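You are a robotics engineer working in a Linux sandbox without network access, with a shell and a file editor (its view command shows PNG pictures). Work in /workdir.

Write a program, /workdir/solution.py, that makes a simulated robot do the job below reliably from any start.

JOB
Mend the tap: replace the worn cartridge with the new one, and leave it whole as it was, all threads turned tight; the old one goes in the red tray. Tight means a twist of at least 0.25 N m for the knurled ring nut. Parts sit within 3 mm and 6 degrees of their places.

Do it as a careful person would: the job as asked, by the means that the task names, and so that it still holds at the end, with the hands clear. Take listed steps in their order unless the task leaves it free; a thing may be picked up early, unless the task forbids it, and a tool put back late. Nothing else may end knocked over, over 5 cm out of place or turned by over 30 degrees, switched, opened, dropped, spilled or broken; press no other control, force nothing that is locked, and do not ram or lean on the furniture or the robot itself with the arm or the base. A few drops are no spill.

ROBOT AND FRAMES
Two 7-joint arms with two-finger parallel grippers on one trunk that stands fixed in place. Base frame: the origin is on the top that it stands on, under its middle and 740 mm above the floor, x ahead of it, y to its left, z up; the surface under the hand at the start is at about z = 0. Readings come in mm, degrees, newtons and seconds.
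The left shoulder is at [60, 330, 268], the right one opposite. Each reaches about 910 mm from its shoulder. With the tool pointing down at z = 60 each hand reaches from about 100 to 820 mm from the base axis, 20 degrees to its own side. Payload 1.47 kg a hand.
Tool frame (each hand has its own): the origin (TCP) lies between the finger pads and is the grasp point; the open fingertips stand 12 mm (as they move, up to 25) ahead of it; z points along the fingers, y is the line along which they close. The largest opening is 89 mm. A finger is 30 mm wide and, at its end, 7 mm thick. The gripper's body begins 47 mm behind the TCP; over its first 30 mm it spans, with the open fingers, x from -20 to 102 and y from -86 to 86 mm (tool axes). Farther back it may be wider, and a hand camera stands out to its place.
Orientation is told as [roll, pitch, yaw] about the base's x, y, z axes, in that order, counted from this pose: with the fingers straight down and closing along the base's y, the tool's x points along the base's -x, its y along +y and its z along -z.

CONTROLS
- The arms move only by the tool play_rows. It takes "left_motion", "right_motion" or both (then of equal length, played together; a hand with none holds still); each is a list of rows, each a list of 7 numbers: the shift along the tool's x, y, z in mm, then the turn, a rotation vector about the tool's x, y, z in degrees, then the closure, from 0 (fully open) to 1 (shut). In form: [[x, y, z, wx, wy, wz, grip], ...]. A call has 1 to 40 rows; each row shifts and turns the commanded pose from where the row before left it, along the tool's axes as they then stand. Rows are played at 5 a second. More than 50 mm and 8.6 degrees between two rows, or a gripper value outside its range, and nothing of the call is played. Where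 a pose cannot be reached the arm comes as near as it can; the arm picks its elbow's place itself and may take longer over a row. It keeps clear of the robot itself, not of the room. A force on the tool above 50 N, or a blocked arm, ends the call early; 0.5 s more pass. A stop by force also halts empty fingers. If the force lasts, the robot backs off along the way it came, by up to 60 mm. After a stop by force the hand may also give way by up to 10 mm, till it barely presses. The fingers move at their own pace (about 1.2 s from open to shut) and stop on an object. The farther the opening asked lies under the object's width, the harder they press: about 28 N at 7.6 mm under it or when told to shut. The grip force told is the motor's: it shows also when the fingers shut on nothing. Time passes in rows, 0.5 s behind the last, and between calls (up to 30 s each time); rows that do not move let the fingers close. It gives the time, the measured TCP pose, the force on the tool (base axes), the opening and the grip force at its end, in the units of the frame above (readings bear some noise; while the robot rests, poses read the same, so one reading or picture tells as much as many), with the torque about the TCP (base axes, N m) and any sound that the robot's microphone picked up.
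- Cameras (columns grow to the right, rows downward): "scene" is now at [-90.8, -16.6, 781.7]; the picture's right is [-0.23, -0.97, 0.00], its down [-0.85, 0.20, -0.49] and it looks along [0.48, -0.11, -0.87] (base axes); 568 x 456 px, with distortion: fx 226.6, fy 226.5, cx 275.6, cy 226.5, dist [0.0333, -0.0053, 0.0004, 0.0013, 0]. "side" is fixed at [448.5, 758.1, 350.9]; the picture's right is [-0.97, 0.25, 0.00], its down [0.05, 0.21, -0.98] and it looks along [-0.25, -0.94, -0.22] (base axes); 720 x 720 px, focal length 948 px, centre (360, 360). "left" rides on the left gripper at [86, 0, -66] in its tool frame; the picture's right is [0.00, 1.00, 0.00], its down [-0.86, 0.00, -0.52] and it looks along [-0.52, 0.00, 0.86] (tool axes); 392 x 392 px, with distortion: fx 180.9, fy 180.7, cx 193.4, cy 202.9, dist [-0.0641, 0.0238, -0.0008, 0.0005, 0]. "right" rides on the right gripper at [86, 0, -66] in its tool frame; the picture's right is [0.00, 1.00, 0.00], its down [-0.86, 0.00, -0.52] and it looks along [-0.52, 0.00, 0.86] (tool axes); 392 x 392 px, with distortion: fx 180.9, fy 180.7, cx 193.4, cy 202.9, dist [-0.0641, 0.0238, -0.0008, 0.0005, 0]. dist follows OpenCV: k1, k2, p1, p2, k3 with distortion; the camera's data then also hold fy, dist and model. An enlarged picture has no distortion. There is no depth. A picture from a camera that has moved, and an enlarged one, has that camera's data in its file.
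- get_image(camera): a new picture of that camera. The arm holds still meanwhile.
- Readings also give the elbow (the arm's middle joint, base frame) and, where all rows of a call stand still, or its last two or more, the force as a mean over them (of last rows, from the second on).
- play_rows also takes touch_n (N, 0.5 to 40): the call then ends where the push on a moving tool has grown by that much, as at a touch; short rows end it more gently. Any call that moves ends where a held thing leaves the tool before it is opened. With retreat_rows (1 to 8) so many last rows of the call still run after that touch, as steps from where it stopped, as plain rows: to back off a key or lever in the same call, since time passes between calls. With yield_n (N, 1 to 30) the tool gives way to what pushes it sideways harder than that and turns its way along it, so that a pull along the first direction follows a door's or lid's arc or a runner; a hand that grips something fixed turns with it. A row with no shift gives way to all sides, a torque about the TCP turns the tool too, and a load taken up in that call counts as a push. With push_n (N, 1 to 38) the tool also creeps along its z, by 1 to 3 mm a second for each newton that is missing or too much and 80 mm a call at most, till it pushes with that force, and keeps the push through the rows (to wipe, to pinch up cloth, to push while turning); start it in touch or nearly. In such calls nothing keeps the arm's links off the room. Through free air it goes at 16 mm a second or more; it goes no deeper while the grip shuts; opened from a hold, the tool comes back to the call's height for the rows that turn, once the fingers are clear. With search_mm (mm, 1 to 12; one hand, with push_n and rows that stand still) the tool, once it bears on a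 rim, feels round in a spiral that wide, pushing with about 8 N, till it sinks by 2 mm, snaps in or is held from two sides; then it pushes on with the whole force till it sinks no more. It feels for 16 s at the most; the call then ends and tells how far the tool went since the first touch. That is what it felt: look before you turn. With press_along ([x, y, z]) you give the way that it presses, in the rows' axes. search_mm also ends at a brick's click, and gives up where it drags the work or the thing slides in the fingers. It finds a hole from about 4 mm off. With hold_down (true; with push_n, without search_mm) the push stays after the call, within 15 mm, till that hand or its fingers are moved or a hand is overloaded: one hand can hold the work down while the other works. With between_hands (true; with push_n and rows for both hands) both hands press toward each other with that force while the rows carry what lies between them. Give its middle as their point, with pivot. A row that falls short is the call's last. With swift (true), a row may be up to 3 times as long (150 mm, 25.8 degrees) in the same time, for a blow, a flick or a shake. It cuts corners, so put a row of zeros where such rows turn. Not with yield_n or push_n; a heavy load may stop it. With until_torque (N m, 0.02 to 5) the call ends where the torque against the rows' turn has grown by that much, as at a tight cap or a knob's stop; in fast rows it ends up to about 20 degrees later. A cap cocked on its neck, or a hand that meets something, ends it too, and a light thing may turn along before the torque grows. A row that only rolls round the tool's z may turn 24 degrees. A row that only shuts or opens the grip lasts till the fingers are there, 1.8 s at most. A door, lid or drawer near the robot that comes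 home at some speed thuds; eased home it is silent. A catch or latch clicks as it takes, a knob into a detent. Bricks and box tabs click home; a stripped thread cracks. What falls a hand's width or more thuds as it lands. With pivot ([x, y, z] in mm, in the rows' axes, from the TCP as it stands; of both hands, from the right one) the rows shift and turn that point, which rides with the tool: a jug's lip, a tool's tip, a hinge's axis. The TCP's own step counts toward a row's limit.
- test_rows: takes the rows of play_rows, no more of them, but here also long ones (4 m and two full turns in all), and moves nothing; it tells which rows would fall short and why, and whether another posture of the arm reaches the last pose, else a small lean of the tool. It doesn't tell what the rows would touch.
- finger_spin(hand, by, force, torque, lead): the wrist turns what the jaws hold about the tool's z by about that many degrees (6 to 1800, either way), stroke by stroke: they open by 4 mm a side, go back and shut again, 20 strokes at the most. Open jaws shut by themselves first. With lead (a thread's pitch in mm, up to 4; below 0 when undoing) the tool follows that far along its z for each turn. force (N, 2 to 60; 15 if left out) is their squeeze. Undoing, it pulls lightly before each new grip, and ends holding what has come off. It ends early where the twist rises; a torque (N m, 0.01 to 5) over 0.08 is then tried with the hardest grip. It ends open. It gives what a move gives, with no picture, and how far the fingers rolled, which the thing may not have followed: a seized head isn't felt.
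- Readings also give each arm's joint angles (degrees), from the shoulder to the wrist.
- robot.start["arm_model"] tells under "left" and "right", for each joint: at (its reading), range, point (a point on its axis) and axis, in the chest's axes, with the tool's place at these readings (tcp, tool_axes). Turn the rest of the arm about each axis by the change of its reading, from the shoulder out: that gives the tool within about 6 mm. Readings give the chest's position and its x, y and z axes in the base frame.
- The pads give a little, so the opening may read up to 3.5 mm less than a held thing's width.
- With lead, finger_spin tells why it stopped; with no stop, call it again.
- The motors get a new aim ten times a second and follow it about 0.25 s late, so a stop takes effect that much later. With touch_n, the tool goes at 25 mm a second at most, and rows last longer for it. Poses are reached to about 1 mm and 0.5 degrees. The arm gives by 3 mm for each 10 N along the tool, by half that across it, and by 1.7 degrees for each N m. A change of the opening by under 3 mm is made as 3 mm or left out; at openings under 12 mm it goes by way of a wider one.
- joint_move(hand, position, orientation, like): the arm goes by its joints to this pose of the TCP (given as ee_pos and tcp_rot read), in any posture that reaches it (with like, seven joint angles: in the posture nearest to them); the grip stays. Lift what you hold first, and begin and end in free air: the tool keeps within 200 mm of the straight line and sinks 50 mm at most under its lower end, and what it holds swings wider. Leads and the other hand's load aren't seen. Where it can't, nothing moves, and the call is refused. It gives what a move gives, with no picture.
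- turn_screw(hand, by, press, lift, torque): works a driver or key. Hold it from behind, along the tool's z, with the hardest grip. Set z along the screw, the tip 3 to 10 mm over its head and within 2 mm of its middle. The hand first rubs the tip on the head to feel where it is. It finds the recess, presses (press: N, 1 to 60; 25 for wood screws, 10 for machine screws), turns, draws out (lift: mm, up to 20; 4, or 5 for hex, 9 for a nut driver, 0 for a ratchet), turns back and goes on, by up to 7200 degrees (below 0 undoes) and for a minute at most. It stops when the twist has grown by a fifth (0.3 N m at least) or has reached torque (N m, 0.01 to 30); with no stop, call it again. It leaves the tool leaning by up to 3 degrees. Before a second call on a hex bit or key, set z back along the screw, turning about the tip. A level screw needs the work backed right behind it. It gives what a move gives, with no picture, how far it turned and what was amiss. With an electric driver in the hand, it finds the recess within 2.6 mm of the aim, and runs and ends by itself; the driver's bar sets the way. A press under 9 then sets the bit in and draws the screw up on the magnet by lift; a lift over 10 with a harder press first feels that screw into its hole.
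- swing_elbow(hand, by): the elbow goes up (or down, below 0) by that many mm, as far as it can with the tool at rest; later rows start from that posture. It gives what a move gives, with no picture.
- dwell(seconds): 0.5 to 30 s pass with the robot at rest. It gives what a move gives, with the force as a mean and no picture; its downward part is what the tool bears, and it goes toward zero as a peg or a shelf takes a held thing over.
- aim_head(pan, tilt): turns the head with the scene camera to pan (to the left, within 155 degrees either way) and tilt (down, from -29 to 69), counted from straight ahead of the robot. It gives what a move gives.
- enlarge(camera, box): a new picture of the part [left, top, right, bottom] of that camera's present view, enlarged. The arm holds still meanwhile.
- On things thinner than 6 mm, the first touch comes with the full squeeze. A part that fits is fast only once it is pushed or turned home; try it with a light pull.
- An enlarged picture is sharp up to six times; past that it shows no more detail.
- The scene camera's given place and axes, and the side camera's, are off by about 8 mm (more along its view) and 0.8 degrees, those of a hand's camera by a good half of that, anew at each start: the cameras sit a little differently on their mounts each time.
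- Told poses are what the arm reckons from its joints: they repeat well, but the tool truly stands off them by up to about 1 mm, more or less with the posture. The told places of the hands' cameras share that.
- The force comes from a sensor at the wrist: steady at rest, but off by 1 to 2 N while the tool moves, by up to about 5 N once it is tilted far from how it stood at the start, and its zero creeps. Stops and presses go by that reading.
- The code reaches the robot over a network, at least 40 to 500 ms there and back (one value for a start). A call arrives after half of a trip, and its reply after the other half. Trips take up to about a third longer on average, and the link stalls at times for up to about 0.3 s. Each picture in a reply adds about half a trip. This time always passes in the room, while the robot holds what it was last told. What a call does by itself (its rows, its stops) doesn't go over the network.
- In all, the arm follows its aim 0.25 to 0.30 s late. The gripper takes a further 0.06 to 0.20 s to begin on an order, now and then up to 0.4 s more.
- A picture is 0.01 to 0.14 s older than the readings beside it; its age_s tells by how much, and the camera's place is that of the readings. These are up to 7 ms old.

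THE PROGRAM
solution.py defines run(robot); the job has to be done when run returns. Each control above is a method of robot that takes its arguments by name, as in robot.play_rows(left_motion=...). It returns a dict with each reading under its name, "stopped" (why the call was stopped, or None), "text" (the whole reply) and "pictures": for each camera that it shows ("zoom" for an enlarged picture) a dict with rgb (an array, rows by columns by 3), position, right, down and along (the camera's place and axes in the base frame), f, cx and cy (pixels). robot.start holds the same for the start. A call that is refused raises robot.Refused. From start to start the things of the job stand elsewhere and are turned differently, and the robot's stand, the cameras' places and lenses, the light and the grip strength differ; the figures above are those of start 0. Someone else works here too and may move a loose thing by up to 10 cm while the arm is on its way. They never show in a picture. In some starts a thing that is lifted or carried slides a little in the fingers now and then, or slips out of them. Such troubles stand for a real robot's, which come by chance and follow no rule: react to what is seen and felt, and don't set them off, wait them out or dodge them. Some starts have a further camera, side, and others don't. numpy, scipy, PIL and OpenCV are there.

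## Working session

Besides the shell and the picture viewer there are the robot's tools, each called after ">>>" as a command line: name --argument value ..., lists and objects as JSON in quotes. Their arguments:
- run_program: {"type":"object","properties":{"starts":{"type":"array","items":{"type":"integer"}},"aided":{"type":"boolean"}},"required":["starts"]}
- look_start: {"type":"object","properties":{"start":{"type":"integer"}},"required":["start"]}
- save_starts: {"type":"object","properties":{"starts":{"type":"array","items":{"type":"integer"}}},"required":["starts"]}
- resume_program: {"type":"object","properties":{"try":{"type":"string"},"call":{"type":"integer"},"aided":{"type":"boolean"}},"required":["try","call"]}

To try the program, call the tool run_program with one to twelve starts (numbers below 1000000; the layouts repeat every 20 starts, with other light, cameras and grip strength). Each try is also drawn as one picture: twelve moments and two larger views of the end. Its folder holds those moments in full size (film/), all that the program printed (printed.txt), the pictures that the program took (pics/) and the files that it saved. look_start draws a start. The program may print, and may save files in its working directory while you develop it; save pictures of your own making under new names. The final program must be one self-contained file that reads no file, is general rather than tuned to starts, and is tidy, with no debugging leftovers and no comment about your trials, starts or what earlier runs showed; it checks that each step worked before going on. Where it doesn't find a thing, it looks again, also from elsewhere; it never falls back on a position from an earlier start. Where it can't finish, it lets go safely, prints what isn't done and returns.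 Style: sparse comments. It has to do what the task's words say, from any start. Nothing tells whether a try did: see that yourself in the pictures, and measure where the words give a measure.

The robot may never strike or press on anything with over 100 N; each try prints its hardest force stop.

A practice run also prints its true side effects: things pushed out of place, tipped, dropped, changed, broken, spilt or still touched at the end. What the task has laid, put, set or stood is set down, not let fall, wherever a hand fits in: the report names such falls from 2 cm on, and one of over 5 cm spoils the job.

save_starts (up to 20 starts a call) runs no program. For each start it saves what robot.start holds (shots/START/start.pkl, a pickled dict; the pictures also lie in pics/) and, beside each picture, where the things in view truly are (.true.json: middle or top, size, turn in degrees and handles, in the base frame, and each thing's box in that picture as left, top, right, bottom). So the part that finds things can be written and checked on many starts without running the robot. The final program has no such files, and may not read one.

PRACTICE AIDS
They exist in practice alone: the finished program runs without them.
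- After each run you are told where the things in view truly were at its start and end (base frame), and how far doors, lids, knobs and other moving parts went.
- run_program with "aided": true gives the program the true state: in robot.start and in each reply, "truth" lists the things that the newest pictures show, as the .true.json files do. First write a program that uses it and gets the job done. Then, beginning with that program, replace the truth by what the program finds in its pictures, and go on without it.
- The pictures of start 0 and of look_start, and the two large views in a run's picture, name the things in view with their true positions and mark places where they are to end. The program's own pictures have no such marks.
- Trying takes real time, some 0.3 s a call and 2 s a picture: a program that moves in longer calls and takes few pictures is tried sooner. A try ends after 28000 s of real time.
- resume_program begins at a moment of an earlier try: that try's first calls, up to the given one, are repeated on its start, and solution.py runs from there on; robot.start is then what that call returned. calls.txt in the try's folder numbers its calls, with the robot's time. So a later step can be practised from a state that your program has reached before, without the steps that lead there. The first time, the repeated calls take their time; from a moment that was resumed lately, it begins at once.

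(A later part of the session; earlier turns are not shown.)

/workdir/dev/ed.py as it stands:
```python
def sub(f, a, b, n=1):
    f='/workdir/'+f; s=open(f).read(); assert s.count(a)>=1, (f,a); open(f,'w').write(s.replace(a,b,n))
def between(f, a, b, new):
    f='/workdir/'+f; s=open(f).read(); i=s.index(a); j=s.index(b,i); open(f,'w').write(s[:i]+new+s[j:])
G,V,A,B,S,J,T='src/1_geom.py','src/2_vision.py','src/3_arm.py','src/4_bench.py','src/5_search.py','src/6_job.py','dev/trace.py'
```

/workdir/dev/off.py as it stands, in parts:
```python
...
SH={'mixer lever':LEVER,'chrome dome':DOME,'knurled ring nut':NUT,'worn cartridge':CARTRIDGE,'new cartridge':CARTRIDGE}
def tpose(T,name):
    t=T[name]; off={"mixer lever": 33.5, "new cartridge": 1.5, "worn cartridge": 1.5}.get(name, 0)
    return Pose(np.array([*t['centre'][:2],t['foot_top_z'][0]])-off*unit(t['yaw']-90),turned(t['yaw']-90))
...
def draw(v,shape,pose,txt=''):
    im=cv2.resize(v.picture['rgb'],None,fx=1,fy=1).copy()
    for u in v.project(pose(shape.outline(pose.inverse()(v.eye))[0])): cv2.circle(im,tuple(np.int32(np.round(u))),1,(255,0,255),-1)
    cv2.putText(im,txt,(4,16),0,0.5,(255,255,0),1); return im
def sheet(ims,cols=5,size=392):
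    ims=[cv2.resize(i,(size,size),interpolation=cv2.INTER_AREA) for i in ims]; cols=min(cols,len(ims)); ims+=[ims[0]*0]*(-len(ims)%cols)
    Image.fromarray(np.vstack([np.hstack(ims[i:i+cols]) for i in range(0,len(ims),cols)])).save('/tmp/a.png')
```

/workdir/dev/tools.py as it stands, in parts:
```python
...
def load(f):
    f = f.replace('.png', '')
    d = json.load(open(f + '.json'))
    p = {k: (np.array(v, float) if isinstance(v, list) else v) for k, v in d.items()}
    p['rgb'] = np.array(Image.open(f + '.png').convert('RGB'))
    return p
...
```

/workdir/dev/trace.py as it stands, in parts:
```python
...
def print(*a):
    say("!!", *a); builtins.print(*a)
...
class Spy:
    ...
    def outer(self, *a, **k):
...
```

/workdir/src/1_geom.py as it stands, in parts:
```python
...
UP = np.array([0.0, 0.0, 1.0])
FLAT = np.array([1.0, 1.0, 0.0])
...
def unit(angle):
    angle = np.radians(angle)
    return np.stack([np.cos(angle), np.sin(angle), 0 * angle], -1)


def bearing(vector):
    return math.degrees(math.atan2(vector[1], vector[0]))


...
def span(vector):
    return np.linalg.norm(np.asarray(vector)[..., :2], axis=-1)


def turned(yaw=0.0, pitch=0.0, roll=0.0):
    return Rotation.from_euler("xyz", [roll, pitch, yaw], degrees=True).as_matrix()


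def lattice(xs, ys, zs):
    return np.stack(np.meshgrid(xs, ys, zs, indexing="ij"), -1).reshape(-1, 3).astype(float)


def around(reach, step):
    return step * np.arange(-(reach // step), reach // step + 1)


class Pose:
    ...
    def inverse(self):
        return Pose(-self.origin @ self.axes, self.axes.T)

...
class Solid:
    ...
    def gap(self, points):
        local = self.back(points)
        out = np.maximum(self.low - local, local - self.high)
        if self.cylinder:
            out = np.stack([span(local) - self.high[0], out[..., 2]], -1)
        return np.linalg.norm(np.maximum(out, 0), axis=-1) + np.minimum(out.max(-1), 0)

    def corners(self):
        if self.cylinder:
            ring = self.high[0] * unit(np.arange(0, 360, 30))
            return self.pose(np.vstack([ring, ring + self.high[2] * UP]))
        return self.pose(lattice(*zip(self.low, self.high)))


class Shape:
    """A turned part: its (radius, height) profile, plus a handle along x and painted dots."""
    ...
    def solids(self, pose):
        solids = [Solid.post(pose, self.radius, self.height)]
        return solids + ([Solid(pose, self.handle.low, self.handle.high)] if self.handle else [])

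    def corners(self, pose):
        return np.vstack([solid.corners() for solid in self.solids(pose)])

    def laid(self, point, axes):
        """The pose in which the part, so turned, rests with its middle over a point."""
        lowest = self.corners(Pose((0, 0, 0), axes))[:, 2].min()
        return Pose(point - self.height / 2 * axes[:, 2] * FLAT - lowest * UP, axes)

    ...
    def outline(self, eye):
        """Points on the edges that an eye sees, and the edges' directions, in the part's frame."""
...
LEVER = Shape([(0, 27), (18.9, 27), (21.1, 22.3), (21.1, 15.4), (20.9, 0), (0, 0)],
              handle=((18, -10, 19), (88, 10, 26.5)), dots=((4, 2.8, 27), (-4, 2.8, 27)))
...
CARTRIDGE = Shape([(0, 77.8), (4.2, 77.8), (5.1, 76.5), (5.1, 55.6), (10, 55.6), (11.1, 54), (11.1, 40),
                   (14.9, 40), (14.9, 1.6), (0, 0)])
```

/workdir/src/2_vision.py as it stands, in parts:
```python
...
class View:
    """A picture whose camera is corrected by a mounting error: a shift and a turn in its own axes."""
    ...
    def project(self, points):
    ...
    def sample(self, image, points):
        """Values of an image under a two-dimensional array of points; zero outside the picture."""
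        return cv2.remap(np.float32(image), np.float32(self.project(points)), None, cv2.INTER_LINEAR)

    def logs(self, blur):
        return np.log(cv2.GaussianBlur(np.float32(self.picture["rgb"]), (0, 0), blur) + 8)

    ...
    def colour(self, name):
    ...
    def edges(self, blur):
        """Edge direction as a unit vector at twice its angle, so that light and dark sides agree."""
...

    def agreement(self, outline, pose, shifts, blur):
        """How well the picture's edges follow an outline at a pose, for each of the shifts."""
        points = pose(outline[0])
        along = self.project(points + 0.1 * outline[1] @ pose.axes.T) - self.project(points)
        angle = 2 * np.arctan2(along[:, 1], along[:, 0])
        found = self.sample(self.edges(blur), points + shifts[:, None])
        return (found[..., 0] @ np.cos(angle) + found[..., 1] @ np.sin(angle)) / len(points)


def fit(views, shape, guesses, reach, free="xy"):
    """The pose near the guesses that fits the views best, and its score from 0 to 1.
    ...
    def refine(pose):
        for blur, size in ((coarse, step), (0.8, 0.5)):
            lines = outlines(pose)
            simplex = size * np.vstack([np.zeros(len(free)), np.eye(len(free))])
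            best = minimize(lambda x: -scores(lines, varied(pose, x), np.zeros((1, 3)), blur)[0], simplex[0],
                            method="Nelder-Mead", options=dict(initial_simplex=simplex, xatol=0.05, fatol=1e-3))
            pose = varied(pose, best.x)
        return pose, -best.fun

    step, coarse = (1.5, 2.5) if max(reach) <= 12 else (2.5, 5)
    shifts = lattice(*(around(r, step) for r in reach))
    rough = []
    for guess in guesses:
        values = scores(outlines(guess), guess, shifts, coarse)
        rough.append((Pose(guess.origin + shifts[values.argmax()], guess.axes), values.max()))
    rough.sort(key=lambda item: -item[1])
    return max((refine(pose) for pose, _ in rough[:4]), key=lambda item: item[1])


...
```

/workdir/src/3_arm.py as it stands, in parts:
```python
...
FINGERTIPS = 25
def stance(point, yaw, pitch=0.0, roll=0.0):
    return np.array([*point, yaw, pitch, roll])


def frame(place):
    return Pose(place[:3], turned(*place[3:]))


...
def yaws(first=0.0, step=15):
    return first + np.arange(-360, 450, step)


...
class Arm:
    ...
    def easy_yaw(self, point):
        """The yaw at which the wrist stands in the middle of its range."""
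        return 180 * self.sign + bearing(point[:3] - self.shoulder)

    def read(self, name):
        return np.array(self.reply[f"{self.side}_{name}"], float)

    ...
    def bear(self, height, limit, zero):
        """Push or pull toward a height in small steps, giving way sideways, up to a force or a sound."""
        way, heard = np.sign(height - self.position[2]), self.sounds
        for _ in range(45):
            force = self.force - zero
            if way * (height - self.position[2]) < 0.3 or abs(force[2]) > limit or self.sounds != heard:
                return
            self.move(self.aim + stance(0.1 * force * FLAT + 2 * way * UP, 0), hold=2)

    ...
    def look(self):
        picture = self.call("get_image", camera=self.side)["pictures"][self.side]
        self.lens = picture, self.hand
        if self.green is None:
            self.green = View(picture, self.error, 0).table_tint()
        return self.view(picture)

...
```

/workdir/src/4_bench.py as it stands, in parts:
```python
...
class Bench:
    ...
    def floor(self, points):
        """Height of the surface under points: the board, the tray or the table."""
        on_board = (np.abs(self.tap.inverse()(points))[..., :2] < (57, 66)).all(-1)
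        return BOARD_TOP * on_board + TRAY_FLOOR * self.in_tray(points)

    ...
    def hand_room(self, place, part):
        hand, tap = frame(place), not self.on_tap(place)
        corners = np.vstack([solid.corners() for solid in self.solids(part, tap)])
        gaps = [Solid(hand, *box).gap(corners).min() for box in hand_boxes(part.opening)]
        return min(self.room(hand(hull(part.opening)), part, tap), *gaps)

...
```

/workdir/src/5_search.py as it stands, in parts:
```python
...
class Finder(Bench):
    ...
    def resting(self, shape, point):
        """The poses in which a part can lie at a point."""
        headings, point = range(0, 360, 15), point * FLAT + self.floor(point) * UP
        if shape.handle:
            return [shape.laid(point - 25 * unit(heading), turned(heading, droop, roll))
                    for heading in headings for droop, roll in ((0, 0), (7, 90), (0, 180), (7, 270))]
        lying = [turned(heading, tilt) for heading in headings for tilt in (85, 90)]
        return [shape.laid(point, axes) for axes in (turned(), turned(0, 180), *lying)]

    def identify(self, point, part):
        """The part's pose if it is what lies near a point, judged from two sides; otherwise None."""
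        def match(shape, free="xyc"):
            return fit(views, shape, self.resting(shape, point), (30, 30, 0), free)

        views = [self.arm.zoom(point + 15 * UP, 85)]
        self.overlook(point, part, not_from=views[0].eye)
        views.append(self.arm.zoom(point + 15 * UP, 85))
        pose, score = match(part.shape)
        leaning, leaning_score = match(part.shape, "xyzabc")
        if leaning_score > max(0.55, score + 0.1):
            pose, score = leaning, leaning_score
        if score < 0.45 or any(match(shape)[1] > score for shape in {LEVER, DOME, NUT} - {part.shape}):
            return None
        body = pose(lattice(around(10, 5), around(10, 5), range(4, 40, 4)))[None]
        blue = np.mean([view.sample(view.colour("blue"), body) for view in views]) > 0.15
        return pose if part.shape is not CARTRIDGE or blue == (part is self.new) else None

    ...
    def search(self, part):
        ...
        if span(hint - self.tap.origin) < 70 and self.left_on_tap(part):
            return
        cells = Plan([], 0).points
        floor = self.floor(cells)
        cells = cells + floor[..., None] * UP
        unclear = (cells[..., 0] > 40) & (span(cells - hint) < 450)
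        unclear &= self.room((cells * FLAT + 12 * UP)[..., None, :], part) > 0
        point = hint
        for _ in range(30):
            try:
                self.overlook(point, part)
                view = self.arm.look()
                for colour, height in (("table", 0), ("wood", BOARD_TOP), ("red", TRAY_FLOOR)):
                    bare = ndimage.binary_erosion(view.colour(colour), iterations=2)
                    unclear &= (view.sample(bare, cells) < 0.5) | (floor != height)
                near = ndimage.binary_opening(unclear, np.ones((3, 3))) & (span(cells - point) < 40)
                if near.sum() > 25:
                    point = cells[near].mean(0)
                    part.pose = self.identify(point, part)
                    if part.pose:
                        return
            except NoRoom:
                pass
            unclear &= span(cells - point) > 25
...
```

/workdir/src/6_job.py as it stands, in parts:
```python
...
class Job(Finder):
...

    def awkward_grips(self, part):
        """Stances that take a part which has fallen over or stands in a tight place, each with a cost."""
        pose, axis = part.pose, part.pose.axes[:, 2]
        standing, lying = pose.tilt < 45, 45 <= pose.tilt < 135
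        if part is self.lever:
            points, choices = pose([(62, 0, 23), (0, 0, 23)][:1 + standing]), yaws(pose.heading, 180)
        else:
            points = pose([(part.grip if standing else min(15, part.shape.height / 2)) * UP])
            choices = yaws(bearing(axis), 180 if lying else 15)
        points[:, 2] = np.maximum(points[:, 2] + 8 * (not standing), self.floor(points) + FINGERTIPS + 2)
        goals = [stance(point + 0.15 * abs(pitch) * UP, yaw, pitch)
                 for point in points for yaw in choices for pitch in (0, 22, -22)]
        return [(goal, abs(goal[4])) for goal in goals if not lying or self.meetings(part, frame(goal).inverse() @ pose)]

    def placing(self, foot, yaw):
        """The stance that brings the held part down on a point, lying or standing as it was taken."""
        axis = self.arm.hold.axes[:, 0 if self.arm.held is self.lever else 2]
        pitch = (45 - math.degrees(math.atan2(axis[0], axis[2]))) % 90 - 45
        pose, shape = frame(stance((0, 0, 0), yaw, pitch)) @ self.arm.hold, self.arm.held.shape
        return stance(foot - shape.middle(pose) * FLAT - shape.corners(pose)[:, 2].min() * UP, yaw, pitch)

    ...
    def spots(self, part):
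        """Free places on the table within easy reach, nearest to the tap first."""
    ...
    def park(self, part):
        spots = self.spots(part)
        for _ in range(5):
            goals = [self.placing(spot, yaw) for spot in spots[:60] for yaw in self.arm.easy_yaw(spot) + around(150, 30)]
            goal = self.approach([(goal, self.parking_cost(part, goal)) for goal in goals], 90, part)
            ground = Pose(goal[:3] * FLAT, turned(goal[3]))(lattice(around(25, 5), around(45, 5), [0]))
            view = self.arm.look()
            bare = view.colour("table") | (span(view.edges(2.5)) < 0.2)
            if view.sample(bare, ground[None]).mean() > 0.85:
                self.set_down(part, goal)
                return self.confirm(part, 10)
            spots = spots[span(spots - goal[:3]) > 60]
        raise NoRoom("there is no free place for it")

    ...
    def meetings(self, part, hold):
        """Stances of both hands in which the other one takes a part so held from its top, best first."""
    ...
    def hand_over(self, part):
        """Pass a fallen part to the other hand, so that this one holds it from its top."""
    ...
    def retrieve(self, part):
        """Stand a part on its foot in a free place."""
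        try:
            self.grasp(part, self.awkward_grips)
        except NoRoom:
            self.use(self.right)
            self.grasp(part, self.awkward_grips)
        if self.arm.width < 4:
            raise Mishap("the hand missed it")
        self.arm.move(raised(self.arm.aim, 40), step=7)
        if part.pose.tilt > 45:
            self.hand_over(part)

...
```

View /tmp/a.png

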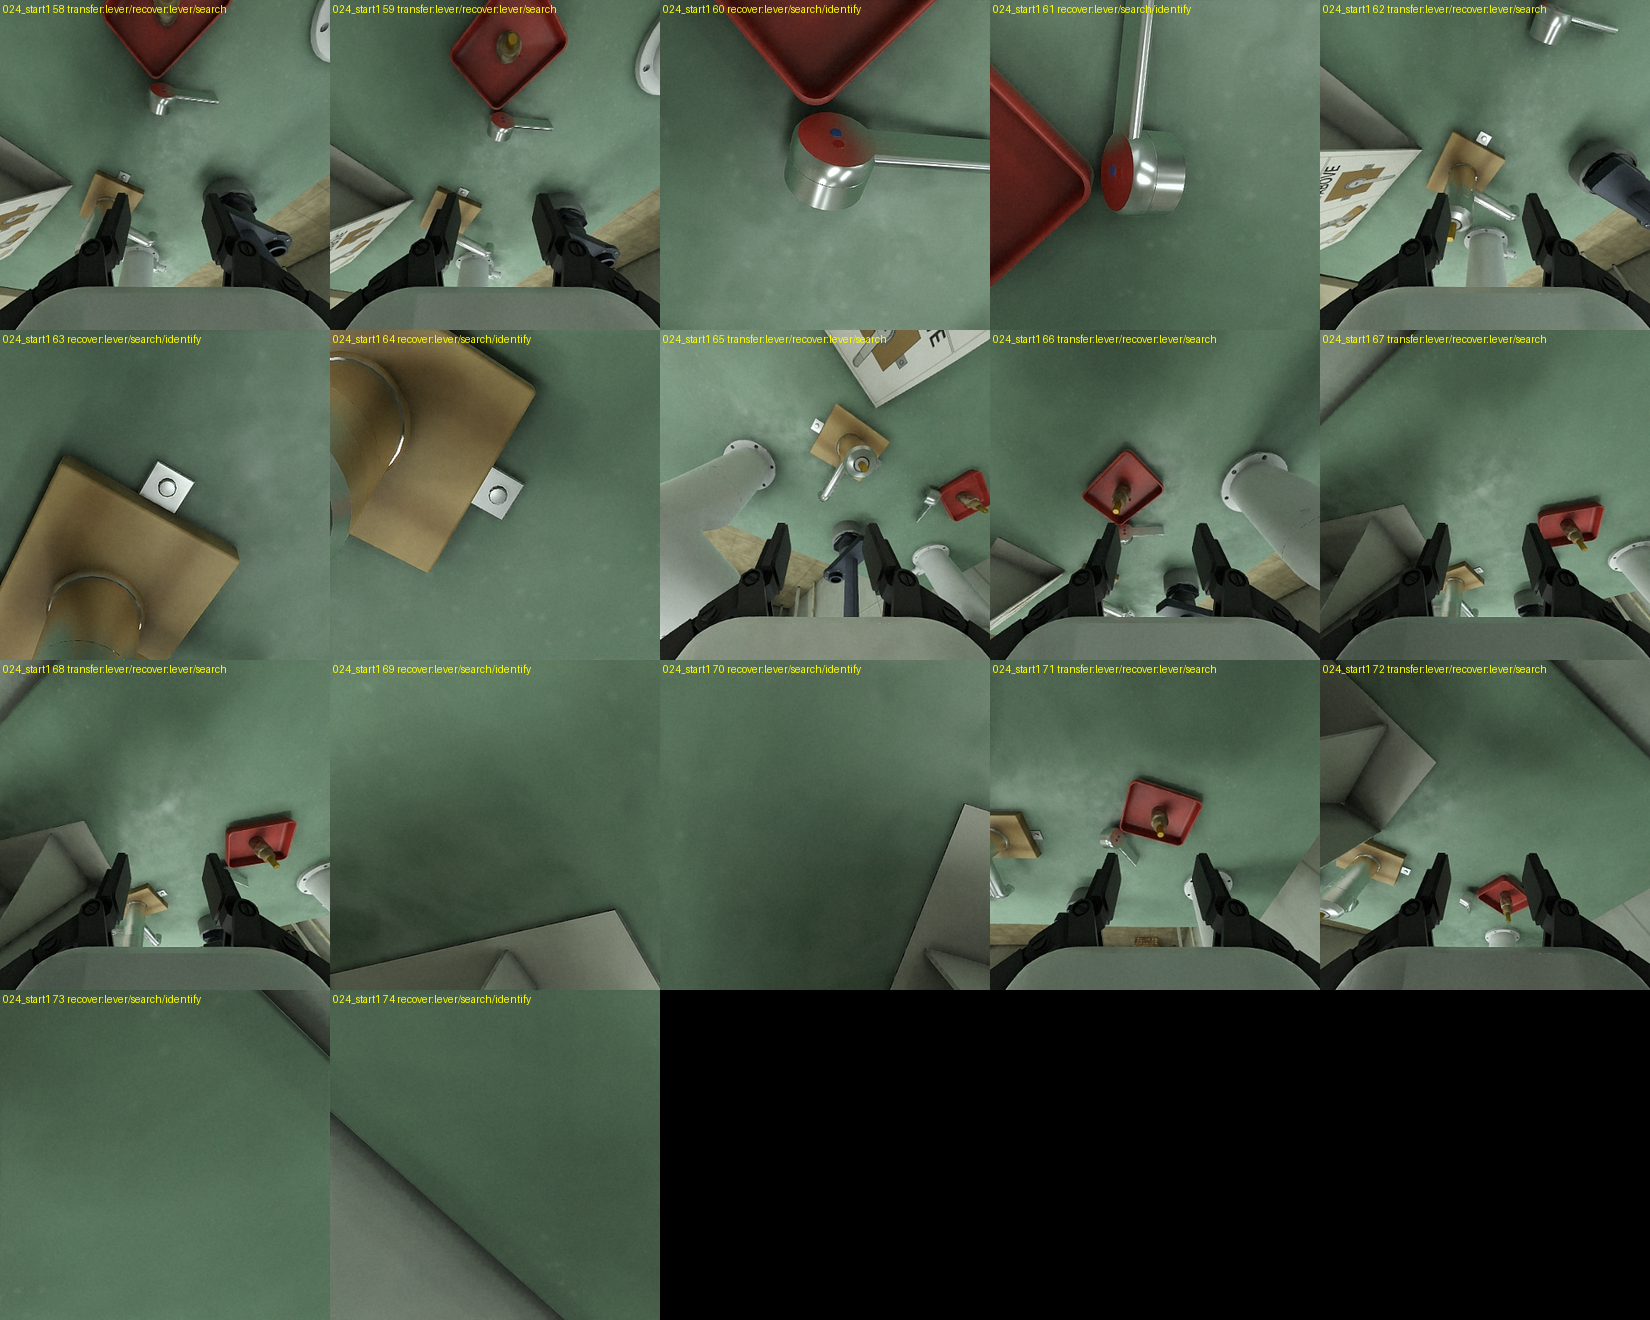

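```bash
cd /workdir; sed -n 66,74p runs/024_start2/log.txt | cut -c1-260; grep -n "test_rows" runs/024_start2/calls.txt | sed -n 1,400p | awk -F: '$1>225 && $1<245' | cut -c1-200; cat > /tmp/h1.py <<'E'
import glob,pickle
for f in sorted(glob.glob('/workdir/src/*.py')): exec(open(f).read())
np.set_printoptions(precision=1, suppress=True, linewidth=170)
class R:
    start=pickle.load(open('/workdir/shots/2/start.pkl','rb')); Refused=KeyError
j=Job(R()); j.tap=Pose((170,200,0),turned(180)); j.tray=Pose((174,-158,0),turned(0))
L=pickle.load(open('/workdir/runs/024_start2/log.pkl','rb')); T=L[-1]['T']
for k,v in T.items(): print(k,v['centre'],v['yaw'])
j.tray=Pose((174,-158,0),turned(T['red tray']['yaw']))
p=j.worn; p.pose=CARTRIDGE.laid(np.array([117,-39.5,0]),turned(65,90))
j.new.pose=Pose((202,-14,0))
for arm in (j.left,j.right):
    j.arm=arm
    pose=p.pose
    for yaw in yaws(65,180):
        for pitch in (0,22,-22):
            g=stance(pose(15*UP)*FLAT+(27+.15*abs(pitch))*UP,yaw,pitch)
            if abs(yaw-arm.easy_yaw(g))<165: print(arm.side,g,round(yaw-arm.easy_yaw(g)),round(j.hand_room(g,p)),len(j.meetings(p,frame(g).inverse()@pose)))
E
python3 /tmp/h1.py
```

```text
      identify worn cartridge at [169.7 120.2   0. ] [0.18, 0.23] -> None  
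      approach worn cartridge [132. -12. 200.  90.   0.   0.] strain -12 room 55 q [ 68.9 -21.7   8.5 143.    3.7  58.6 -15.1] 
        approach worn cartridge [121.3 -27.3 200.  180.    0.    0. ] strain 80 room 56 q [ 55.4 -20.4  23.2 140.5   9.3  58.8  72.7] 
      identify worn cartridge at [121.3 -27.3   0. ] [0.49, 0.51, 0.44, 0.39, 0.38] -> (array([117.2, -39.8,  14.9]), 90, 65) TILTED [115.0, -39.0, 15.0] 90 yaw -26.0 z [-3.0, 33.0] 
    search worn cartridge {'name': 'worn cartridge', 'centre': [115.0, -39.0, 15.0], 'size': [30.0, 33.0, 78.0], 'yaw': -26.0, 'tilt': 90, 'foot_top_z': [-3.0, 33.0]} [24s]
        approach RAISED NoRoom('the hand has no room') #230 t=332 at l [121.7 -27.9 200.1 180.3   0.   -0.1] F=[-0.1  0.1 -0.1] w=40.3 []
      stow  left [289.2 399.4 330.3 180.3  -0.1   0. ] q [  5.2 -49.1 -13.3 137.9 -10.1  90.6  -3.4] left [289.2 399.4 330.3 180.3  -0.1   0. ] q [  5.2 -49.1 -13.3 137.9 -10.1  90.6  -3.4] right [ 468.8 -304.7  329.9  -40.1    0.1    0.2] q [  21.3  -14.2  -1
        approach RAISED NoRoom('the hand has no room') #235 t=310 at r [ 468.8 -304.7  329.9  -40.1    0.1    0.2] F=[-0.4  0.2  0.4] w=0.0 []
!! worn cartridge: the hand has no room
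227:227 327.6 s test_rows
231:231 336.1 s test_rows
238:238 347.9 s test_rows
241:241 350.2 s test_rows
new cartridge [202.0, -14.0, 39.0] 87.0
chrome dome [240.0, 74.0, 17.0] 20.0
mixer lever [297.0, -49.0, 14.0] -148.0Traceback (most recent call last):
  File "/tmp/h1.py", line 8, in <module>
    for k,v in T.items(): print(k,v['centre'],v['yaw'])
                                  ~^^^^^^^^^^
KeyError: 'centre'
```

```bash
cd /workdir; sed -i "s/print(k,v\['centre'\],v\['yaw'\])/print(k,v.get('centre'),v.get('yaw'))/" /tmp/h1.py; python3 /tmp/h1.py
```

```text
new cartridge [202.0, -14.0, 39.0] 87.0
chrome dome [240.0, 74.0, 17.0] 20.0
mixer lever [297.0, -49.0, 14.0] -148.0
scrap None -76.0
leaflet [413.0, 230.0, 133.0] -89.0
red tray [173.0, -155.0, 13.0] -76.0
knurled ring nut [417.0, -102.0, 9.0] -131.0
worn cartridge [115.0, -39.0, 15.0] -26.0
left [106.9 -61.2  27.   65.    0.    0. ] -32 -7 105
left [106.9 -61.2  30.3  65.   22.    0. ] -32 -17 105
left [106.9 -61.2  30.3  65.  -22.    0. ] -32 2 105
left [106.9 -61.2  27.  245.    0.    0. ] 148 -7 43
left [106.9 -61.2  30.3 245.   22.    0. ] 148 2 105
left [106.9 -61.2  30.3 245.  -22.    0. ] 148 -17 0
right [ 106.9  -61.2   27.  -115.     0.     0. ] -15 -7 43
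right [ 106.9  -61.2   30.3 -115.    22.     0. ] -15 2 105
right [ 106.9  -61.2   30.3 -115.   -22.     0. ] -15 -17 0
right [106.9 -61.2  27.   65.    0.    0. ] 165 -7 105
right [106.9 -61.2  30.3  65.   22.    0. ] 165 -17 105
right [106.9 -61.2  30.3  65.  -22.    0. ] 165 2 105
```

```bash
cd /workdir; cat > /tmp/h2.py <<'E'
exec(open('/workdir/dev/off.py').read())
rows=[]
def bare0(v): return ndimage.binary_erosion(v.colour("table"),iterations=2)
def mk(thr,it,blur):
    return lambda v: ndimage.binary_erosion(v.colour("table")&(span(v.edges(blur))<thr),iterations=it)
def mk2(thr,it,blur):
    def f(v):
        g=np.sqrt(sum(ndimage.gaussian_gradient_magnitude(v.logs(0.5)[...,c],blur)**2 for c in range(3)))
        return ndimage.binary_erosion(v.colour("table")&(g<thr),iterations=it)
    return f
def mk3(thr,it,blur):
    return lambda v: ndimage.binary_erosion(v.colour("table")&(span(v.edges(blur))<thr),np.ones((3,3)),iterations=it)
tests={'old':bare0,'e.2/2':mk(.2,2,.8),'e.2/4':mk(.2,4,.8),'e.15/4':mk(.15,4,.8),'e.3/4':mk(.3,4,.8),'e.2/6':mk(.2,6,.8),'sq.2/4':mk3(.2,4,.8)}
res={}
for run in sorted(glob.glob('/workdir/runs/02[0-4]_*')):
    if not os.path.exists(run+'/log.pkl'): continue
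    L=pickle.load(open(run+'/log.pkl','rb'))
    for i,r in enumerate(L):
        if r['kind']!='get_image' or 'green' not in r or r['green'] is None or 'park' in r['tag'] or 'scrap' in r['tag']: continue
        if not r['tag'].endswith('search'): continue
        v=View(r['pic'],r['error'],r['green']); B={k:f(v) for k,f in tests.items()}
        for name in SH:
            t=r['T'].get(name)
            if not t or t['centre'][2]>45 or t['centre'][2]<0: continue
            c=tpose(r['T'],name).origin*FLAT if t['tilt']<8 else np.array(t['centre'])*FLAT
            if name=='mixer lever' and t['tilt']>8: continue
            cells=c+lattice(around(12,4),around(12,4),[0])
            u=v.project(c)
            if not (0<u[0]<392 and 0<u[1]<392): continue
            res.setdefault(name,[]).append((run[-12:],i,round(np.linalg.norm(v.eye-c)),[(v.sample(b,cells[None])>=.5).mean() for b in B.values()]))
        rows.append([b[:250].sum()/v.colour('table')[:250].sum() for b in B.values()])
print(list(tests)); print('cover',np.round(np.mean(rows,0)*100),np.round(np.percentile(rows,5,axis=0)*100),len(rows))
for name,l in res.items():
    a=np.array([x[3] for x in l]); print(name,len(l),'n>30%',(a>.3).sum(0),'n>5%',(a>.05).sum(0))
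    for x in l:
        if x[3][2]>.1: print('   ',x[:3],np.round(np.array(x[3])*100))
E
python3 /tmp/h2.py 2>&1 | tail -50
```

```text
['old', 'e.2/2', 'e.2/4', 'e.15/4', 'e.3/4', 'e.2/6', 'sq.2/4']
cover [90. 53. 41. 32. 54. 33. 35.] [81. 38. 23. 15. 36. 14. 16.] 149
mixer lever 129 n>30% [20  0  0  0  0  0  0] n>5% [78  6  0  0  1  0  0]
knurled ring nut 79 n>30% [2 1 0 0 1 0 0] n>5% [34  1  0  0  1  0  0]
new cartridge 111 n>30% [11  0  0  0  0  0  0] n>5% [20  0  0  0  0  0  0]
chrome dome 88 n>30% [5 0 0 0 0 0 0] n>5% [36  1  0  0  0  0  0]
worn cartridge 71 n>30% [0 0 0 0 0 0 0] n>5% [1 0 0 0 0 0 0]
```

```bash
cd /workdir; python3 - <<'E'
s=open('/tmp/h2.py').read()
i=s.index("tests={"); j=s.index("\n",i)
s=s[:i]+"tests={'old':bare0,'e.3/4':mk(.3,4,.8),'e.4/4':mk(.4,4,.8),'e.5/4':mk(.5,4,.8),'e.4/3':mk(.4,3,.8),'e.6/5':mk(.6,5,.8),'b.2/2':mk(.2,2,2.5),'b.3/3':mk(.3,3,2.5),'b.25/4':mk(.25,4,2.5),'b.4/4':mk(.4,4,2.5)}"+s[j:]
open('/tmp/h2.py','w').write(s)
E
python3 /tmp/h2.py 2>&1 | tail -50
```

```text
['old', 'e.3/4', 'e.4/4', 'e.5/4', 'e.4/3', 'e.6/5', 'b.2/2', 'b.3/3', 'b.25/4', 'b.4/4']
cover [90. 54. 61. 66. 65. 66. 63. 66. 59. 67.] [81. 36. 44. 50. 51. 50. 49. 51. 43. 51.] 149
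mixer lever 129 n>30% [20  0  0  0  0  0  0  0  0  0] n>5% [78  1  2  4  8  2  9  9  4  8]
    ('s/020_start7', 137, 308) [39.  6. 10. 10. 12.  8. 14. 12.  8. 12.]
knurled ring nut 79 n>30% [2 1 1 1 1 1 1 1 1 1] n>5% [34  1  1  1  1  1  2  1  1  1]
    ('/024_start11', 33, 718) [100.  51.  65.  69.  96.  45.  86.  84.  45.  80.]
new cartridge 111 n>30% [11  0  0  0  0  0  0  0  0  0] n>5% [20  0  0  1  0  1  1  1  0  2]
chrome dome 88 n>30% [5 0 0 0 0 0 0 0 0 0] n>5% [36  0  0  0  1  0  0  0  0  0]
worn cartridge 71 n>30% [0 0 0 0 0 0 0 0 0 0] n>5% [1 0 0 0 0 0 0 0 0 0]
```

```bash
cd /workdir; cp -r src /tmp/src_024; python3 - <<'E'
exec(open('/workdir/dev/ed.py').read())
sub(V,'''    def agreement(self''','''    def bare(self, colour):
        """Where a surface of this colour shows with nothing on it, not even chrome that mirrors it."""
        return ndimage.binary_erosion(self.colour(colour) & (span(self.edges(0.8)) < 0.4), iterations=4)

    def agreement(self''')
sub(V,'''                            method="Nelder-Mead", options=dict(initial_simplex=simplex, xatol=0.05, fatol=1e-3))''',
'''                            method="Nelder-Mead", bounds=[(-10, 10)] * len(free),
                            options=dict(initial_simplex=simplex, xatol=0.05, fatol=1e-3))''')
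sub(S,'''            return [shape.laid(point - 25 * unit(heading), turned(heading, droop, roll))
                    for heading in headings for droop, roll in ((0, 0), (7, 90), (0, 180), (7, 270))]''',
'''            return [shape.laid(point - 25 * unit(heading), turned(heading, 7 if roll % 180 else 0, roll))
                    for heading in headings for roll in (0, 60, 90, 120, 180, 240, 270, 300)]''')
sub(S,'''        if leaning_score > max(0.55, score + 0.1):
''','''        if leaning_score > max(0.55, score + 0.1) and -5 < part.shape.corners(leaning)[:, 2].min() < 30:
''')
sub(S,'''                    bare = ndimage.binary_erosion(view.colour(colour), iterations=2)
                    unclear &= (view.sample(bare, cells) < 0.5) | (floor != height)
''','''                    seen = (view.sample(view.bare(colour), cells) > 0.5) & (span(cells - view.eye) < 450)
                    unclear &= ~seen | (floor != height)
''')
sub(S,"range(30):","range(45):")
between(J,"    def awkward_grips","    def placing",'''    def awkward_grips(self, part):
        """Stances that take a part which has fallen over or stands in a tight place, each with a cost."""
        pose, axis, half = part.pose, part.pose.axes[:, 2], part.shape.height / 2
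        standing, lying = pose.tilt < 45, 45 <= pose.tilt < 135
        if part is self.lever:
            points, choices = pose([(x, 0, 23) for x in (62, 75, 45, 0)[:3 + standing]]), yaws(pose.heading, 180)
        else:
            points = pose(np.outer([part.grip] if standing else [min(15, half), half], UP))
            choices = yaws(bearing(axis), 180 if lying else 15)
        points[:, 2] = np.maximum(points[:, 2] + 8 * (not standing), self.floor(points) + FINGERTIPS + 2)
        goals = [(stance(point + 0.15 * abs(pitch) * UP, yaw, pitch), 10 * rank + abs(pitch))
                 for rank, point in enumerate(points) for yaw in choices for pitch in (0, 22, -22)]
        return [(goal, cost + 100 * (lying and not self.meetings(part, frame(goal).inverse() @ pose)))
                for goal, cost in goals]

''')
sub(J,'''            bare = view.colour("table") | (span(view.edges(2.5)) < 0.2)
''','''            rays = np.linspace(view.eye, ground, 60)
            ground = ground[np.min([solid.gap(rays) for solid in part.shape.solids(arm.hand @ arm.hold)], (0, 1)) > 3]
            bare = view.colour("table") | (span(view.edges(2.5)) < 0.2)
''')
sub(J,'''        spots = self.spots(part)
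        for _ in range(5):
            goals = [self.placing(spot, yaw) for spot in spots[:60] for yaw in self.arm.easy_yaw(spot) + around(150, 30)]''',
'''        arm, spots = self.arm, self.spots(part)
        for _ in range(5):
            goals = [self.placing(spot, yaw) for spot in spots[:60] for yaw in arm.easy_yaw(spot) + around(150, 30)]''')
sub(J,"            view = self.arm.look()\n            rays","            view = arm.look()\n            rays")
sub(J,'''        """Stand a part on its foot in a free place."""''','''        """Pick up a part that is not handy; if it lies flat on its side or its top, turn it upright."""''')
sub(J,'''        if part.pose.tilt > 45:
            self.hand_over(part)''','''        if min(abs(part.pose.tilt - 90), 180 - part.pose.tilt) < 12 and self.meetings(part, self.arm.hold):
            self.hand_over(part)''')
E
cat > /tmp/h3.py <<'E'
exec(open('/tmp/h1.py').read().split("L=pickle")[0])
for run,i0,point,part in (('024_start1',160,(224.6,-97.9,0),j.lever),('024_start10',None,(317.8,220.6,0),j.lever)):
    L=pickle.load(open(f'/workdir/runs/{run}/log.pkl','rb'))
    if i0 is None: i0=17
    print([r['tag'] for r in L[i0:i0+2]])
    views=[View(r['pic'],r['error'],r['green']) for r in L[i0:i0+2]]
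    j.tap=Pose(L[i0]['tap'][0],turned(L[i0]['tap'][1])); j.tray=Pose((900,900,0))
    import time
    for free in ('xyc','xyzabc'):
        t=time.time(); p,s=fit(views,part.shape,j.resting(part.shape,np.array(point)),(30,30,0),free)
        print(run,free,round(s,2),p.origin,round(p.tilt),round(p.heading),round(part.shape.corners(p)[:,2].min()),round(time.time()-t,1))
# hidden ground
L=pickle.load(open('/workdir/runs/024_start7/log.pkl','rb'))
for r in L[19:24]:
    view=View(r['pic'],r['error'],r['green']); hand=frame(r['aim'])
    ground = Pose(r['aim'][:3] * FLAT, turned(r['aim'][3]))(lattice(around(25, 5), around(45, 5), [0]))
    rays = np.linspace(view.eye, ground, 60); n=len(ground)
    ground = ground[np.min([solid.gap(rays) for solid in LEVER.solids(hand @ Pose(-23*UP,turned(180)))], (0, 1)) > 3]
    bare = view.colour("table") | (span(view.edges(2.5)) < 0.2)
    print(n,len(ground),view.sample(bare, ground[None]).mean()*100)
E
python3 /tmp/h3.py
```

```text
[]Traceback (most recent call last):
  File "/tmp/h3.py", line 7, in <module>
    j.tap=Pose(L[i0]['tap'][0],turned(L[i0]['tap'][1])); j.tray=Pose((900,900,0))
               ~^^^^
IndexError: list index out of range
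```

```bash
cd /workdir; sed -i "s/'024_start1',160/'024_start1',60/" /tmp/h3.py; python3 /tmp/h3.py
```

```text
['recover:lever/search/identify', 'recover:lever/search/identify']
024_start1 xyc 0.34 [ 230.7 -106.6   27. ] 180 -14 0 3.9
024_start1 xyzabc 0.36 [ 227.5 -106.8   23. ] 164 -17 -9 4.1
['recover:lever/search/identify', 'recover:lever/search/identify']
024_start10 xyc 0.46 [305.8 242.9  18.1] 60 -93 0 3.8
024_start10 xyzabc 0.52 [304.1 179.5  15.4] 80 95 -10 4.1Traceback (most recent call last):
  File "/tmp/h3.py", line 19, in <module>
    bare = view.colour("table") | (span(view.edges(2.5)) < 0.2)
           ~~~~~~~~~~~^^^^^^^^^
  File "<string>", line 49, in colour
  File "<string>", line 40, in tint
TypeError: unsupported operand type(s) for -: 'float' and 'NoneType'
```

```bash
cd /workdir; cat > /tmp/h4.py <<'E'
exec(open('/workdir/dev/off.py').read())
L=pickle.load(open('/workdir/runs/024_start1/log.pkl','rb'))
views=[View(r['pic'],r['error'],r['green']) for r in L[60:62]]
ims=[]
for roll in (64,-64):
    g=[LEVER.laid(np.array([222,-95,0.]),turned(h,d,roll)) for h in (-145,-134,-125) for d in (0,7,14)]
    for free in ('xyc','xyzabc'):
        p,s=fit(views,LEVER,g,(12,12,0),free); print(roll,free,round(s*100),p.origin,Rotation.from_matrix(p.axes).as_euler('xyz',degrees=True),LEVER.corners(p)[:,2].min())
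    ims+=[draw(v,LEVER,p) for v in views]
sheet(ims,4,450)
E
python3 /tmp/h4.py
```

```text
64 xyc 17 [ 234.2 -112.6   21.9] [  64.    14.  -127.7] 0.0
64 xyzabc 21 [ 233.4 -109.6   19.1] [  53.1   33.  -138.6] -26.042380519134717
-64 xyc 48 [222.5 -94.2  18.8] [ -64.     7.  -156.5] 0.0
-64 xyzabc 54 [223.5 -93.8  18.3] [ -62.9   13.5 -155.9] -2.5210981854466326
```

View /tmp/a.png

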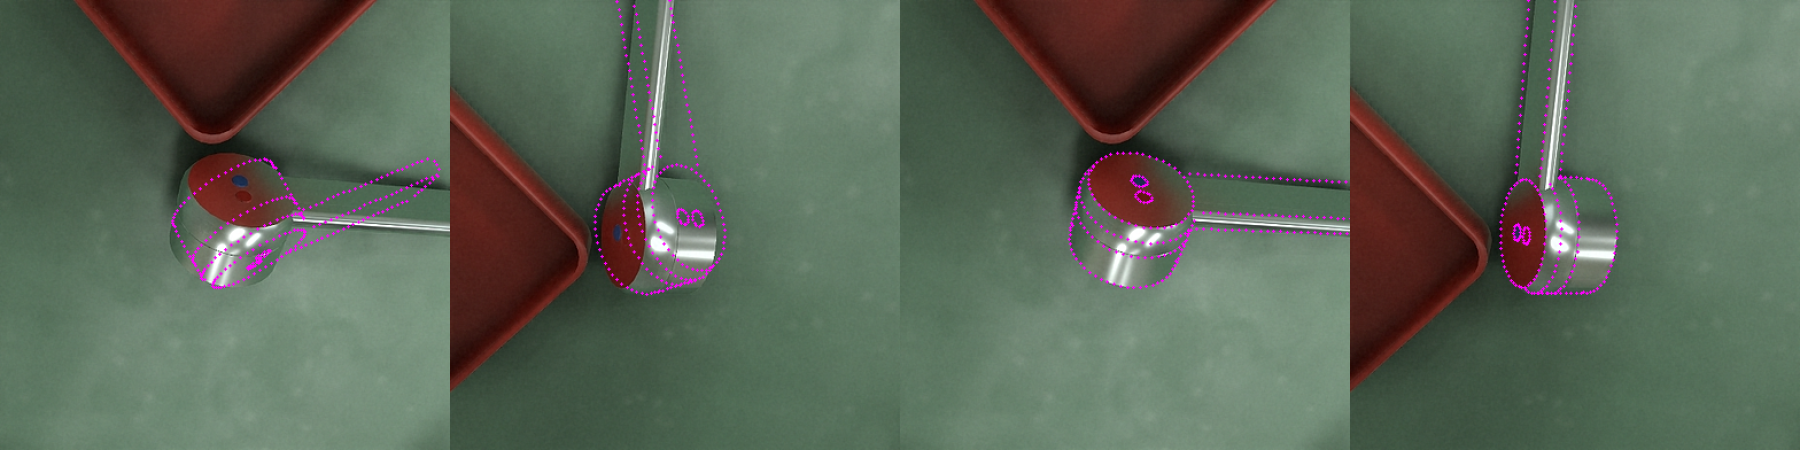

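```bash
cd /workdir; cat > /tmp/h5.py <<'E'
exec(open('/workdir/dev/off.py').read())
L=pickle.load(open('/workdir/runs/024_start1/log.pkl','rb'))
views=[View(r['pic'],r['error'],r['green']) for r in L[60:62]]
point=np.array((224.6,-97.9,0))
for dr,hs,blur,step in ((7,15,5,2.5),(11,15,5,2.5),(11,10,5,2.5),(11,10,3.5,2.5)):
  G=[(h,roll,LEVER.laid(point-25*unit(h),turned(h,(7 if roll%90==0 else dr) if roll%180 else 0,roll))) for h in range(0,360,hs) for roll in (0,60,90,120,180,240,270,300)]
  shifts=lattice(around(30,step),around(30,step),[0]); out=[]
  for h,roll,g in G:
    v=np.mean([w.agreement(LEVER.outline(g.inverse()(w.eye)),g,shifts,blur) for w in views],0); out.append((round(float(v.max())*100),h,roll,np.round(g.origin+shifts[v.argmax()])[:2].tolist()))
  out.sort(reverse=True); print(out[:10]); print([(i,o) for i,o in enumerate(out) if o[2]==300 and abs(o[1]-204)<11])
E
python3 /tmp/h5.py
```

```text
[(29, 345, 180, [230.0, -106.0]), (27, 210, 180, [229.0, -108.0]), (24, 15, 90, [177.0, -116.0]), (23, 345, 0, [230.0, -109.0]), (23, 195, 270, [228.0, -101.0]), (23, 195, 180, [229.0, -104.0]), (22, 210, 300, [221.0, -95.0]), (22, 210, 0, [231.0, -108.0]), (20, 255, 270, [223.0, -100.0]), (20, 195, 0, [231.0, -106.0])]
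[(6, (22, 210, 300, [221.0, -95.0])), (16, (18, 195, 300, [229.0, -100.0]))]
[(29, 345, 180, [230.0, -106.0]), (27, 210, 180, [229.0, -108.0]), (24, 15, 90, [177.0, -116.0]), (23, 345, 0, [230.0, -109.0]), (23, 195, 270, [228.0, -101.0]), (23, 195, 180, [229.0, -104.0]), (22, 210, 300, [222.0, -95.0]), (22, 210, 0, [231.0, -108.0]), (20, 255, 270, [223.0, -100.0]), (20, 195, 0, [231.0, -106.0])]
[(6, (22, 210, 300, [222.0, -95.0])), (15, (18, 195, 300, [229.0, -100.0]))]
[(27, 210, 180, [229.0, -108.0]), (25, 350, 180, [230.0, -109.0]), (25, 340, 180, [231.0, -104.0]), (25, 200, 300, [225.0, -95.0]), (25, 20, 90, [174.0, -119.0]), (23, 200, 270, [226.0, -99.0]), (22, 340, 0, [231.0, -104.0]), (22, 210, 300, [222.0, -95.0]), (22, 210, 0, [231.0, -108.0]), (22, 200, 90, [238.0, -127.0])]
[(3, (25, 200, 300, [225.0, -95.0])), (7, (22, 210, 300, [222.0, -95.0]))]
[(29, 210, 180, [229.0, -108.0]), (28, 200, 300, [225.0, -95.0]), (27, 20, 90, [174.0, -119.0]), (26, 350, 180, [230.0, -109.0]), (26, 340, 180, [231.0, -104.0]), (25, 210, 300, [222.0, -95.0]), (25, 200, 270, [223.0, -102.0]), (24, 190, 270, [227.0, -100.0]), (23, 340, 0, [231.0, -104.0]), (23, 210, 0, [231.0, -108.0])]
[(1, (28, 200, 300, [225.0, -95.0])), (5, (25, 210, 300, [222.0, -95.0]))]
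```

```bash
cd /workdir; python3 - <<'E'
exec(open('/workdir/dev/ed.py').read())
sub(V,"for pose, _ in rough[:4])","for pose, _ in rough[:4 + len(rough) // 40])")
sub(S,"headings, point = range(0, 360, 15), point","headings, point = range(0, 360, 10 if shape.handle else 15), point")
E
cat > /tmp/h6.py <<'E'
exec(open('/tmp/h1.py').read().split("L=pickle")[0])
import re,sys,os
HEAD=Shape(LEVER.profile,dots=LEVER.dots)
for run in sorted(glob.glob('/workdir/runs/02[0-4]_*'))[int(sys.argv[1])::2]:
    if not os.path.exists(run+'/log.pkl'): continue
    L=pickle.load(open(run+'/log.pkl','rb'))
    pts=[(m[0],np.array(m[1].split(),float)) for m in re.findall(r'identify (.*?) at \[(.*?)\]',open(run+'/log.txt').read())]
    idx=[i for i,r in enumerate(L) if r['tag'].endswith('identify')]
    pairs=[]; k=0
    while k+1<len(idx):
        if idx[k+1]==idx[k]+1: pairs.append(idx[k]); k+=2
        else: k+=1
    if len(pairs)!=len(pts): print(run,'mismatch',len(pairs),len(pts)); continue
    for i,(name,point) in zip(pairs,pts):
        if name!='lever': continue
        views=[View(r['pic'],r['error'],r['green']) for r in L[i:i+2]]
        j.tap=Pose(L[i]['tap'][0],turned(L[i]['tap'][1])); j.tray=Pose((900,900,0))
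        t=L[i+1]['T']['mixer lever']; o=f"{run[-11:]} {i} true {span(np.array(t['centre'])-point):.0f} tilt {t['tilt']}"
        for free in ('xyc','xyzabc'):
            p,s=fit(views,LEVER,j.resting(LEVER,point),(30,30,0),free)
            h=np.mean([v.agreement(HEAD.outline(p.inverse()(v.eye)),p,np.zeros((1,3)),0.8) for v in views])
            o+=f" | {s:.2f} head {h:.2f} tilt {p.tilt:.0f} low {LEVER.corners(p)[:,2].min():.0f} err {span(p((33.5,0,13))-t['centre']):.0f}"
        print(o,flush=True)
E
(python3 /tmp/h6.py 0 > /tmp/o0 2>&1 & python3 /tmp/h6.py 1 > /tmp/o1 2>&1; wait); cat /tmp/o0 /tmp/o1
```

```text
/020_start2 12 true 54 tilt 0 | 0.34 head 0.09 tilt 180 low 0 err 40 | 0.55 head 0.13 tilt 157 low 1 err 40
/020_start2 16 true 53 tilt 0 | 0.38 head 0.18 tilt 180 low 15 err 31 | 0.48 head 0.30 tilt 165 low 8 err 37
/020_start2 20 true 56 tilt 0 | 0.37 head 0.18 tilt 180 low 15 err 31 | 0.47 head 0.37 tilt 101 low -20 err 56
/020_start2 24 true 56 tilt 0 | 0.37 head 0.18 tilt 180 low 15 err 31 | 0.47 head 0.33 tilt 100 low -4 err 83
/020_start2 29 true 51 tilt 0 | 0.36 head 0.19 tilt 180 low 15 err 30 | 0.46 head 0.39 tilt 101 low -12 err 53
/020_start2 34 true 49 tilt 0 | 0.37 head 0.19 tilt 180 low 15 err 30 | 0.46 head 0.20 tilt 167 low 17 err 38
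/020_start2 39 true 51 tilt 0 | 0.36 head 0.18 tilt 180 low 15 err 31 | 0.46 head 0.41 tilt 100 low -12 err 53
/023_start1 12 true 24 tilt 0 | 0.71 head 0.64 tilt 0 low 0 err 0 | 0.72 head 0.65 tilt 2 low -1 err 0
/023_start8 13 true 317 tilt 180 | 0.20 head 0.32 tilt 180 low 0 err 278 | 0.19 head 0.31 tilt 178 low 7 err 324
/023_start8 16 true 417 tilt 180 | 0.37 head 0.25 tilt 180 low 0 err 432 | 0.62 head 0.51 tilt 75 low -46 err 422
/023_start8 22 true 541 tilt 180 | 0.33 head 0.26 tilt 90 low 0 err 518 | 0.33 head 0.28 tilt 170 low -8 err 519
/024_start1 60 true 33 tilt 64 | 0.44 head 0.36 tilt 60 low 0 err 3 | 0.54 head 0.49 tilt 64 low -2 err 1
/024_start1 63 true 189 tilt 64 | 0.29 head 0.26 tilt 180 low 0 err 210 | 0.38 head 0.30 tilt 98 low -15 err 185
/024_start1 69 true 430 tilt 64 | 0.25 head 0.18 tilt 60 low -0 err 418 | 0.35 head 0.29 tilt 75 low -12 err 416
/024_start1 73 true 414 tilt 64 | 0.14 head 0.09 tilt 120 low 0 err 447 | 0.26 head 0.16 tilt 43 low 4 err 451
/024_start7 13 true 118 tilt 180 | 0.39 head 0.29 tilt 180 low 0 err 141 | 0.51 head 0.33 tilt 103 low -17 err 137
/024_start7 16 true 27 tilt 180 | 0.66 head 0.62 tilt 180 low 0 err 1 | 0.71 head 0.64 tilt 178 low -4 err 1
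/022_start0 13 true 28 tilt 0 | 0.67 head 0.52 tilt 0 low 0 err 1 | 0.72 head 0.55 tilt 7 low -4 err 2
022_start12 13 true 32 tilt 180 | 0.72 head 0.67 tilt 180 low 0 err 1 | 0.74 head 0.70 tilt 178 low -4 err 1
022_start12 16 true 33 tilt 180 | 0.75 head 0.71 tilt 180 low 0 err 1 | 0.76 head 0.72 tilt 177 low -5 err 1
022_start12 19 true 33 tilt 180 | 0.73 head 0.69 tilt 180 low 0 err 1 | 0.75 head 0.71 tilt 177 low -5 err 1
/023_start0 13 true 149 tilt 0 | 0.28 head 0.28 tilt 180 low 0 err 158 | 0.29 head 0.36 tilt 172 low -12 err 158
/023_start0 17 true 6 tilt 0 | 0.71 head 0.64 tilt 0 low 0 err 1 | 0.72 head 0.64 tilt 3 low -1 err 1
/023_start0 20 true 27 tilt 0 | 0.68 head 0.60 tilt 0 low 0 err 1 | 0.69 head 0.59 tilt 3 low -1 err 1
/023_start0 23 true 27 tilt 0 | 0.67 head 0.59 tilt 0 low 0 err 1 | 0.68 head 0.58 tilt 3 low -1 err 1
023_start10 16 true 399 tilt 180 | 0.38 head 0.24 tilt 180 low 0 err 422 | 0.62 head 0.45 tilt 74 low -29 err 401
023_start10 19 true 468 tilt 180 | 0.49 head 0.31 tilt 60 low 0 err 458 | 0.56 head 0.40 tilt 72 low -12 err 450
024_start10 14 true 153 tilt 0 | 0.30 head 0.28 tilt 180 low 0 err 172 | 0.38 head 0.30 tilt 98 low -15 err 148
024_start10 17 true 246 tilt 0 | 0.46 head 0.32 tilt 60 low -0 err 232 | 0.55 head 0.39 tilt 82 low -7 err 211
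024_start10 20 true 245 tilt 0 | 0.39 head 0.25 tilt 90 low -0 err 221 | 0.44 head 0.33 tilt 99 low -13 err 241
024_start10 24 true 308 tilt 0 | 0.26 head 0.26 tilt 180 low -0 err 287 | 0.34 head 0.25 tilt 165 low -5 err 287
024_start10 27 true 153 tilt 0 | 0.30 head 0.29 tilt 180 low 0 err 173 | 0.40 head 0.32 tilt 98 low -16 err 148
024_start10 30 true 97 tilt 0 | 0.37 head 0.22 tilt 90 low 0 err 112 | 0.51 head 0.39 tilt 100 low -30 err 112
024_start10 33 true 86 tilt 0 | 0.40 head 0.23 tilt 90 low 0 err 112 | 0.52 head 0.40 tilt 101 low -22 err 111
024_start10 36 true 185 tilt 0 | 0.40 head 0.30 tilt 90 low 0 err 181 | 0.51 head 0.36 tilt 84 low -41 err 165
024_start10 39 true 95 tilt 0 | 0.38 head 0.35 tilt 180 low 0 err 113 | 0.51 head 0.34 tilt 103 low -25 err 110
024_start10 42 true 183 tilt 0 | 0.47 head 0.33 tilt 120 low 0 err 201 | 0.53 head 0.38 tilt 120 low -10 err 204
024_start10 46 true 196 tilt 0 | 0.43 head 0.28 tilt 90 low -0 err 181 | 0.49 head 0.36 tilt 73 low -4 err 183
024_start10 49 true 170 tilt 0 | 0.46 head 0.36 tilt 60 low 0 err 180 | 0.52 head 0.38 tilt 84 low -13 err 184
024_start10 53 true 441 tilt 0 | 0.26 head 0.22 tilt 120 low 0 err 478 | 0.40 head 0.32 tilt 113 low 4 err 472
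024_start10 57 true 370 tilt 0 | 0.40 head 0.29 tilt 120 low 0 err 403 | 0.48 head 0.35 tilt 131 low -10 err 407
```

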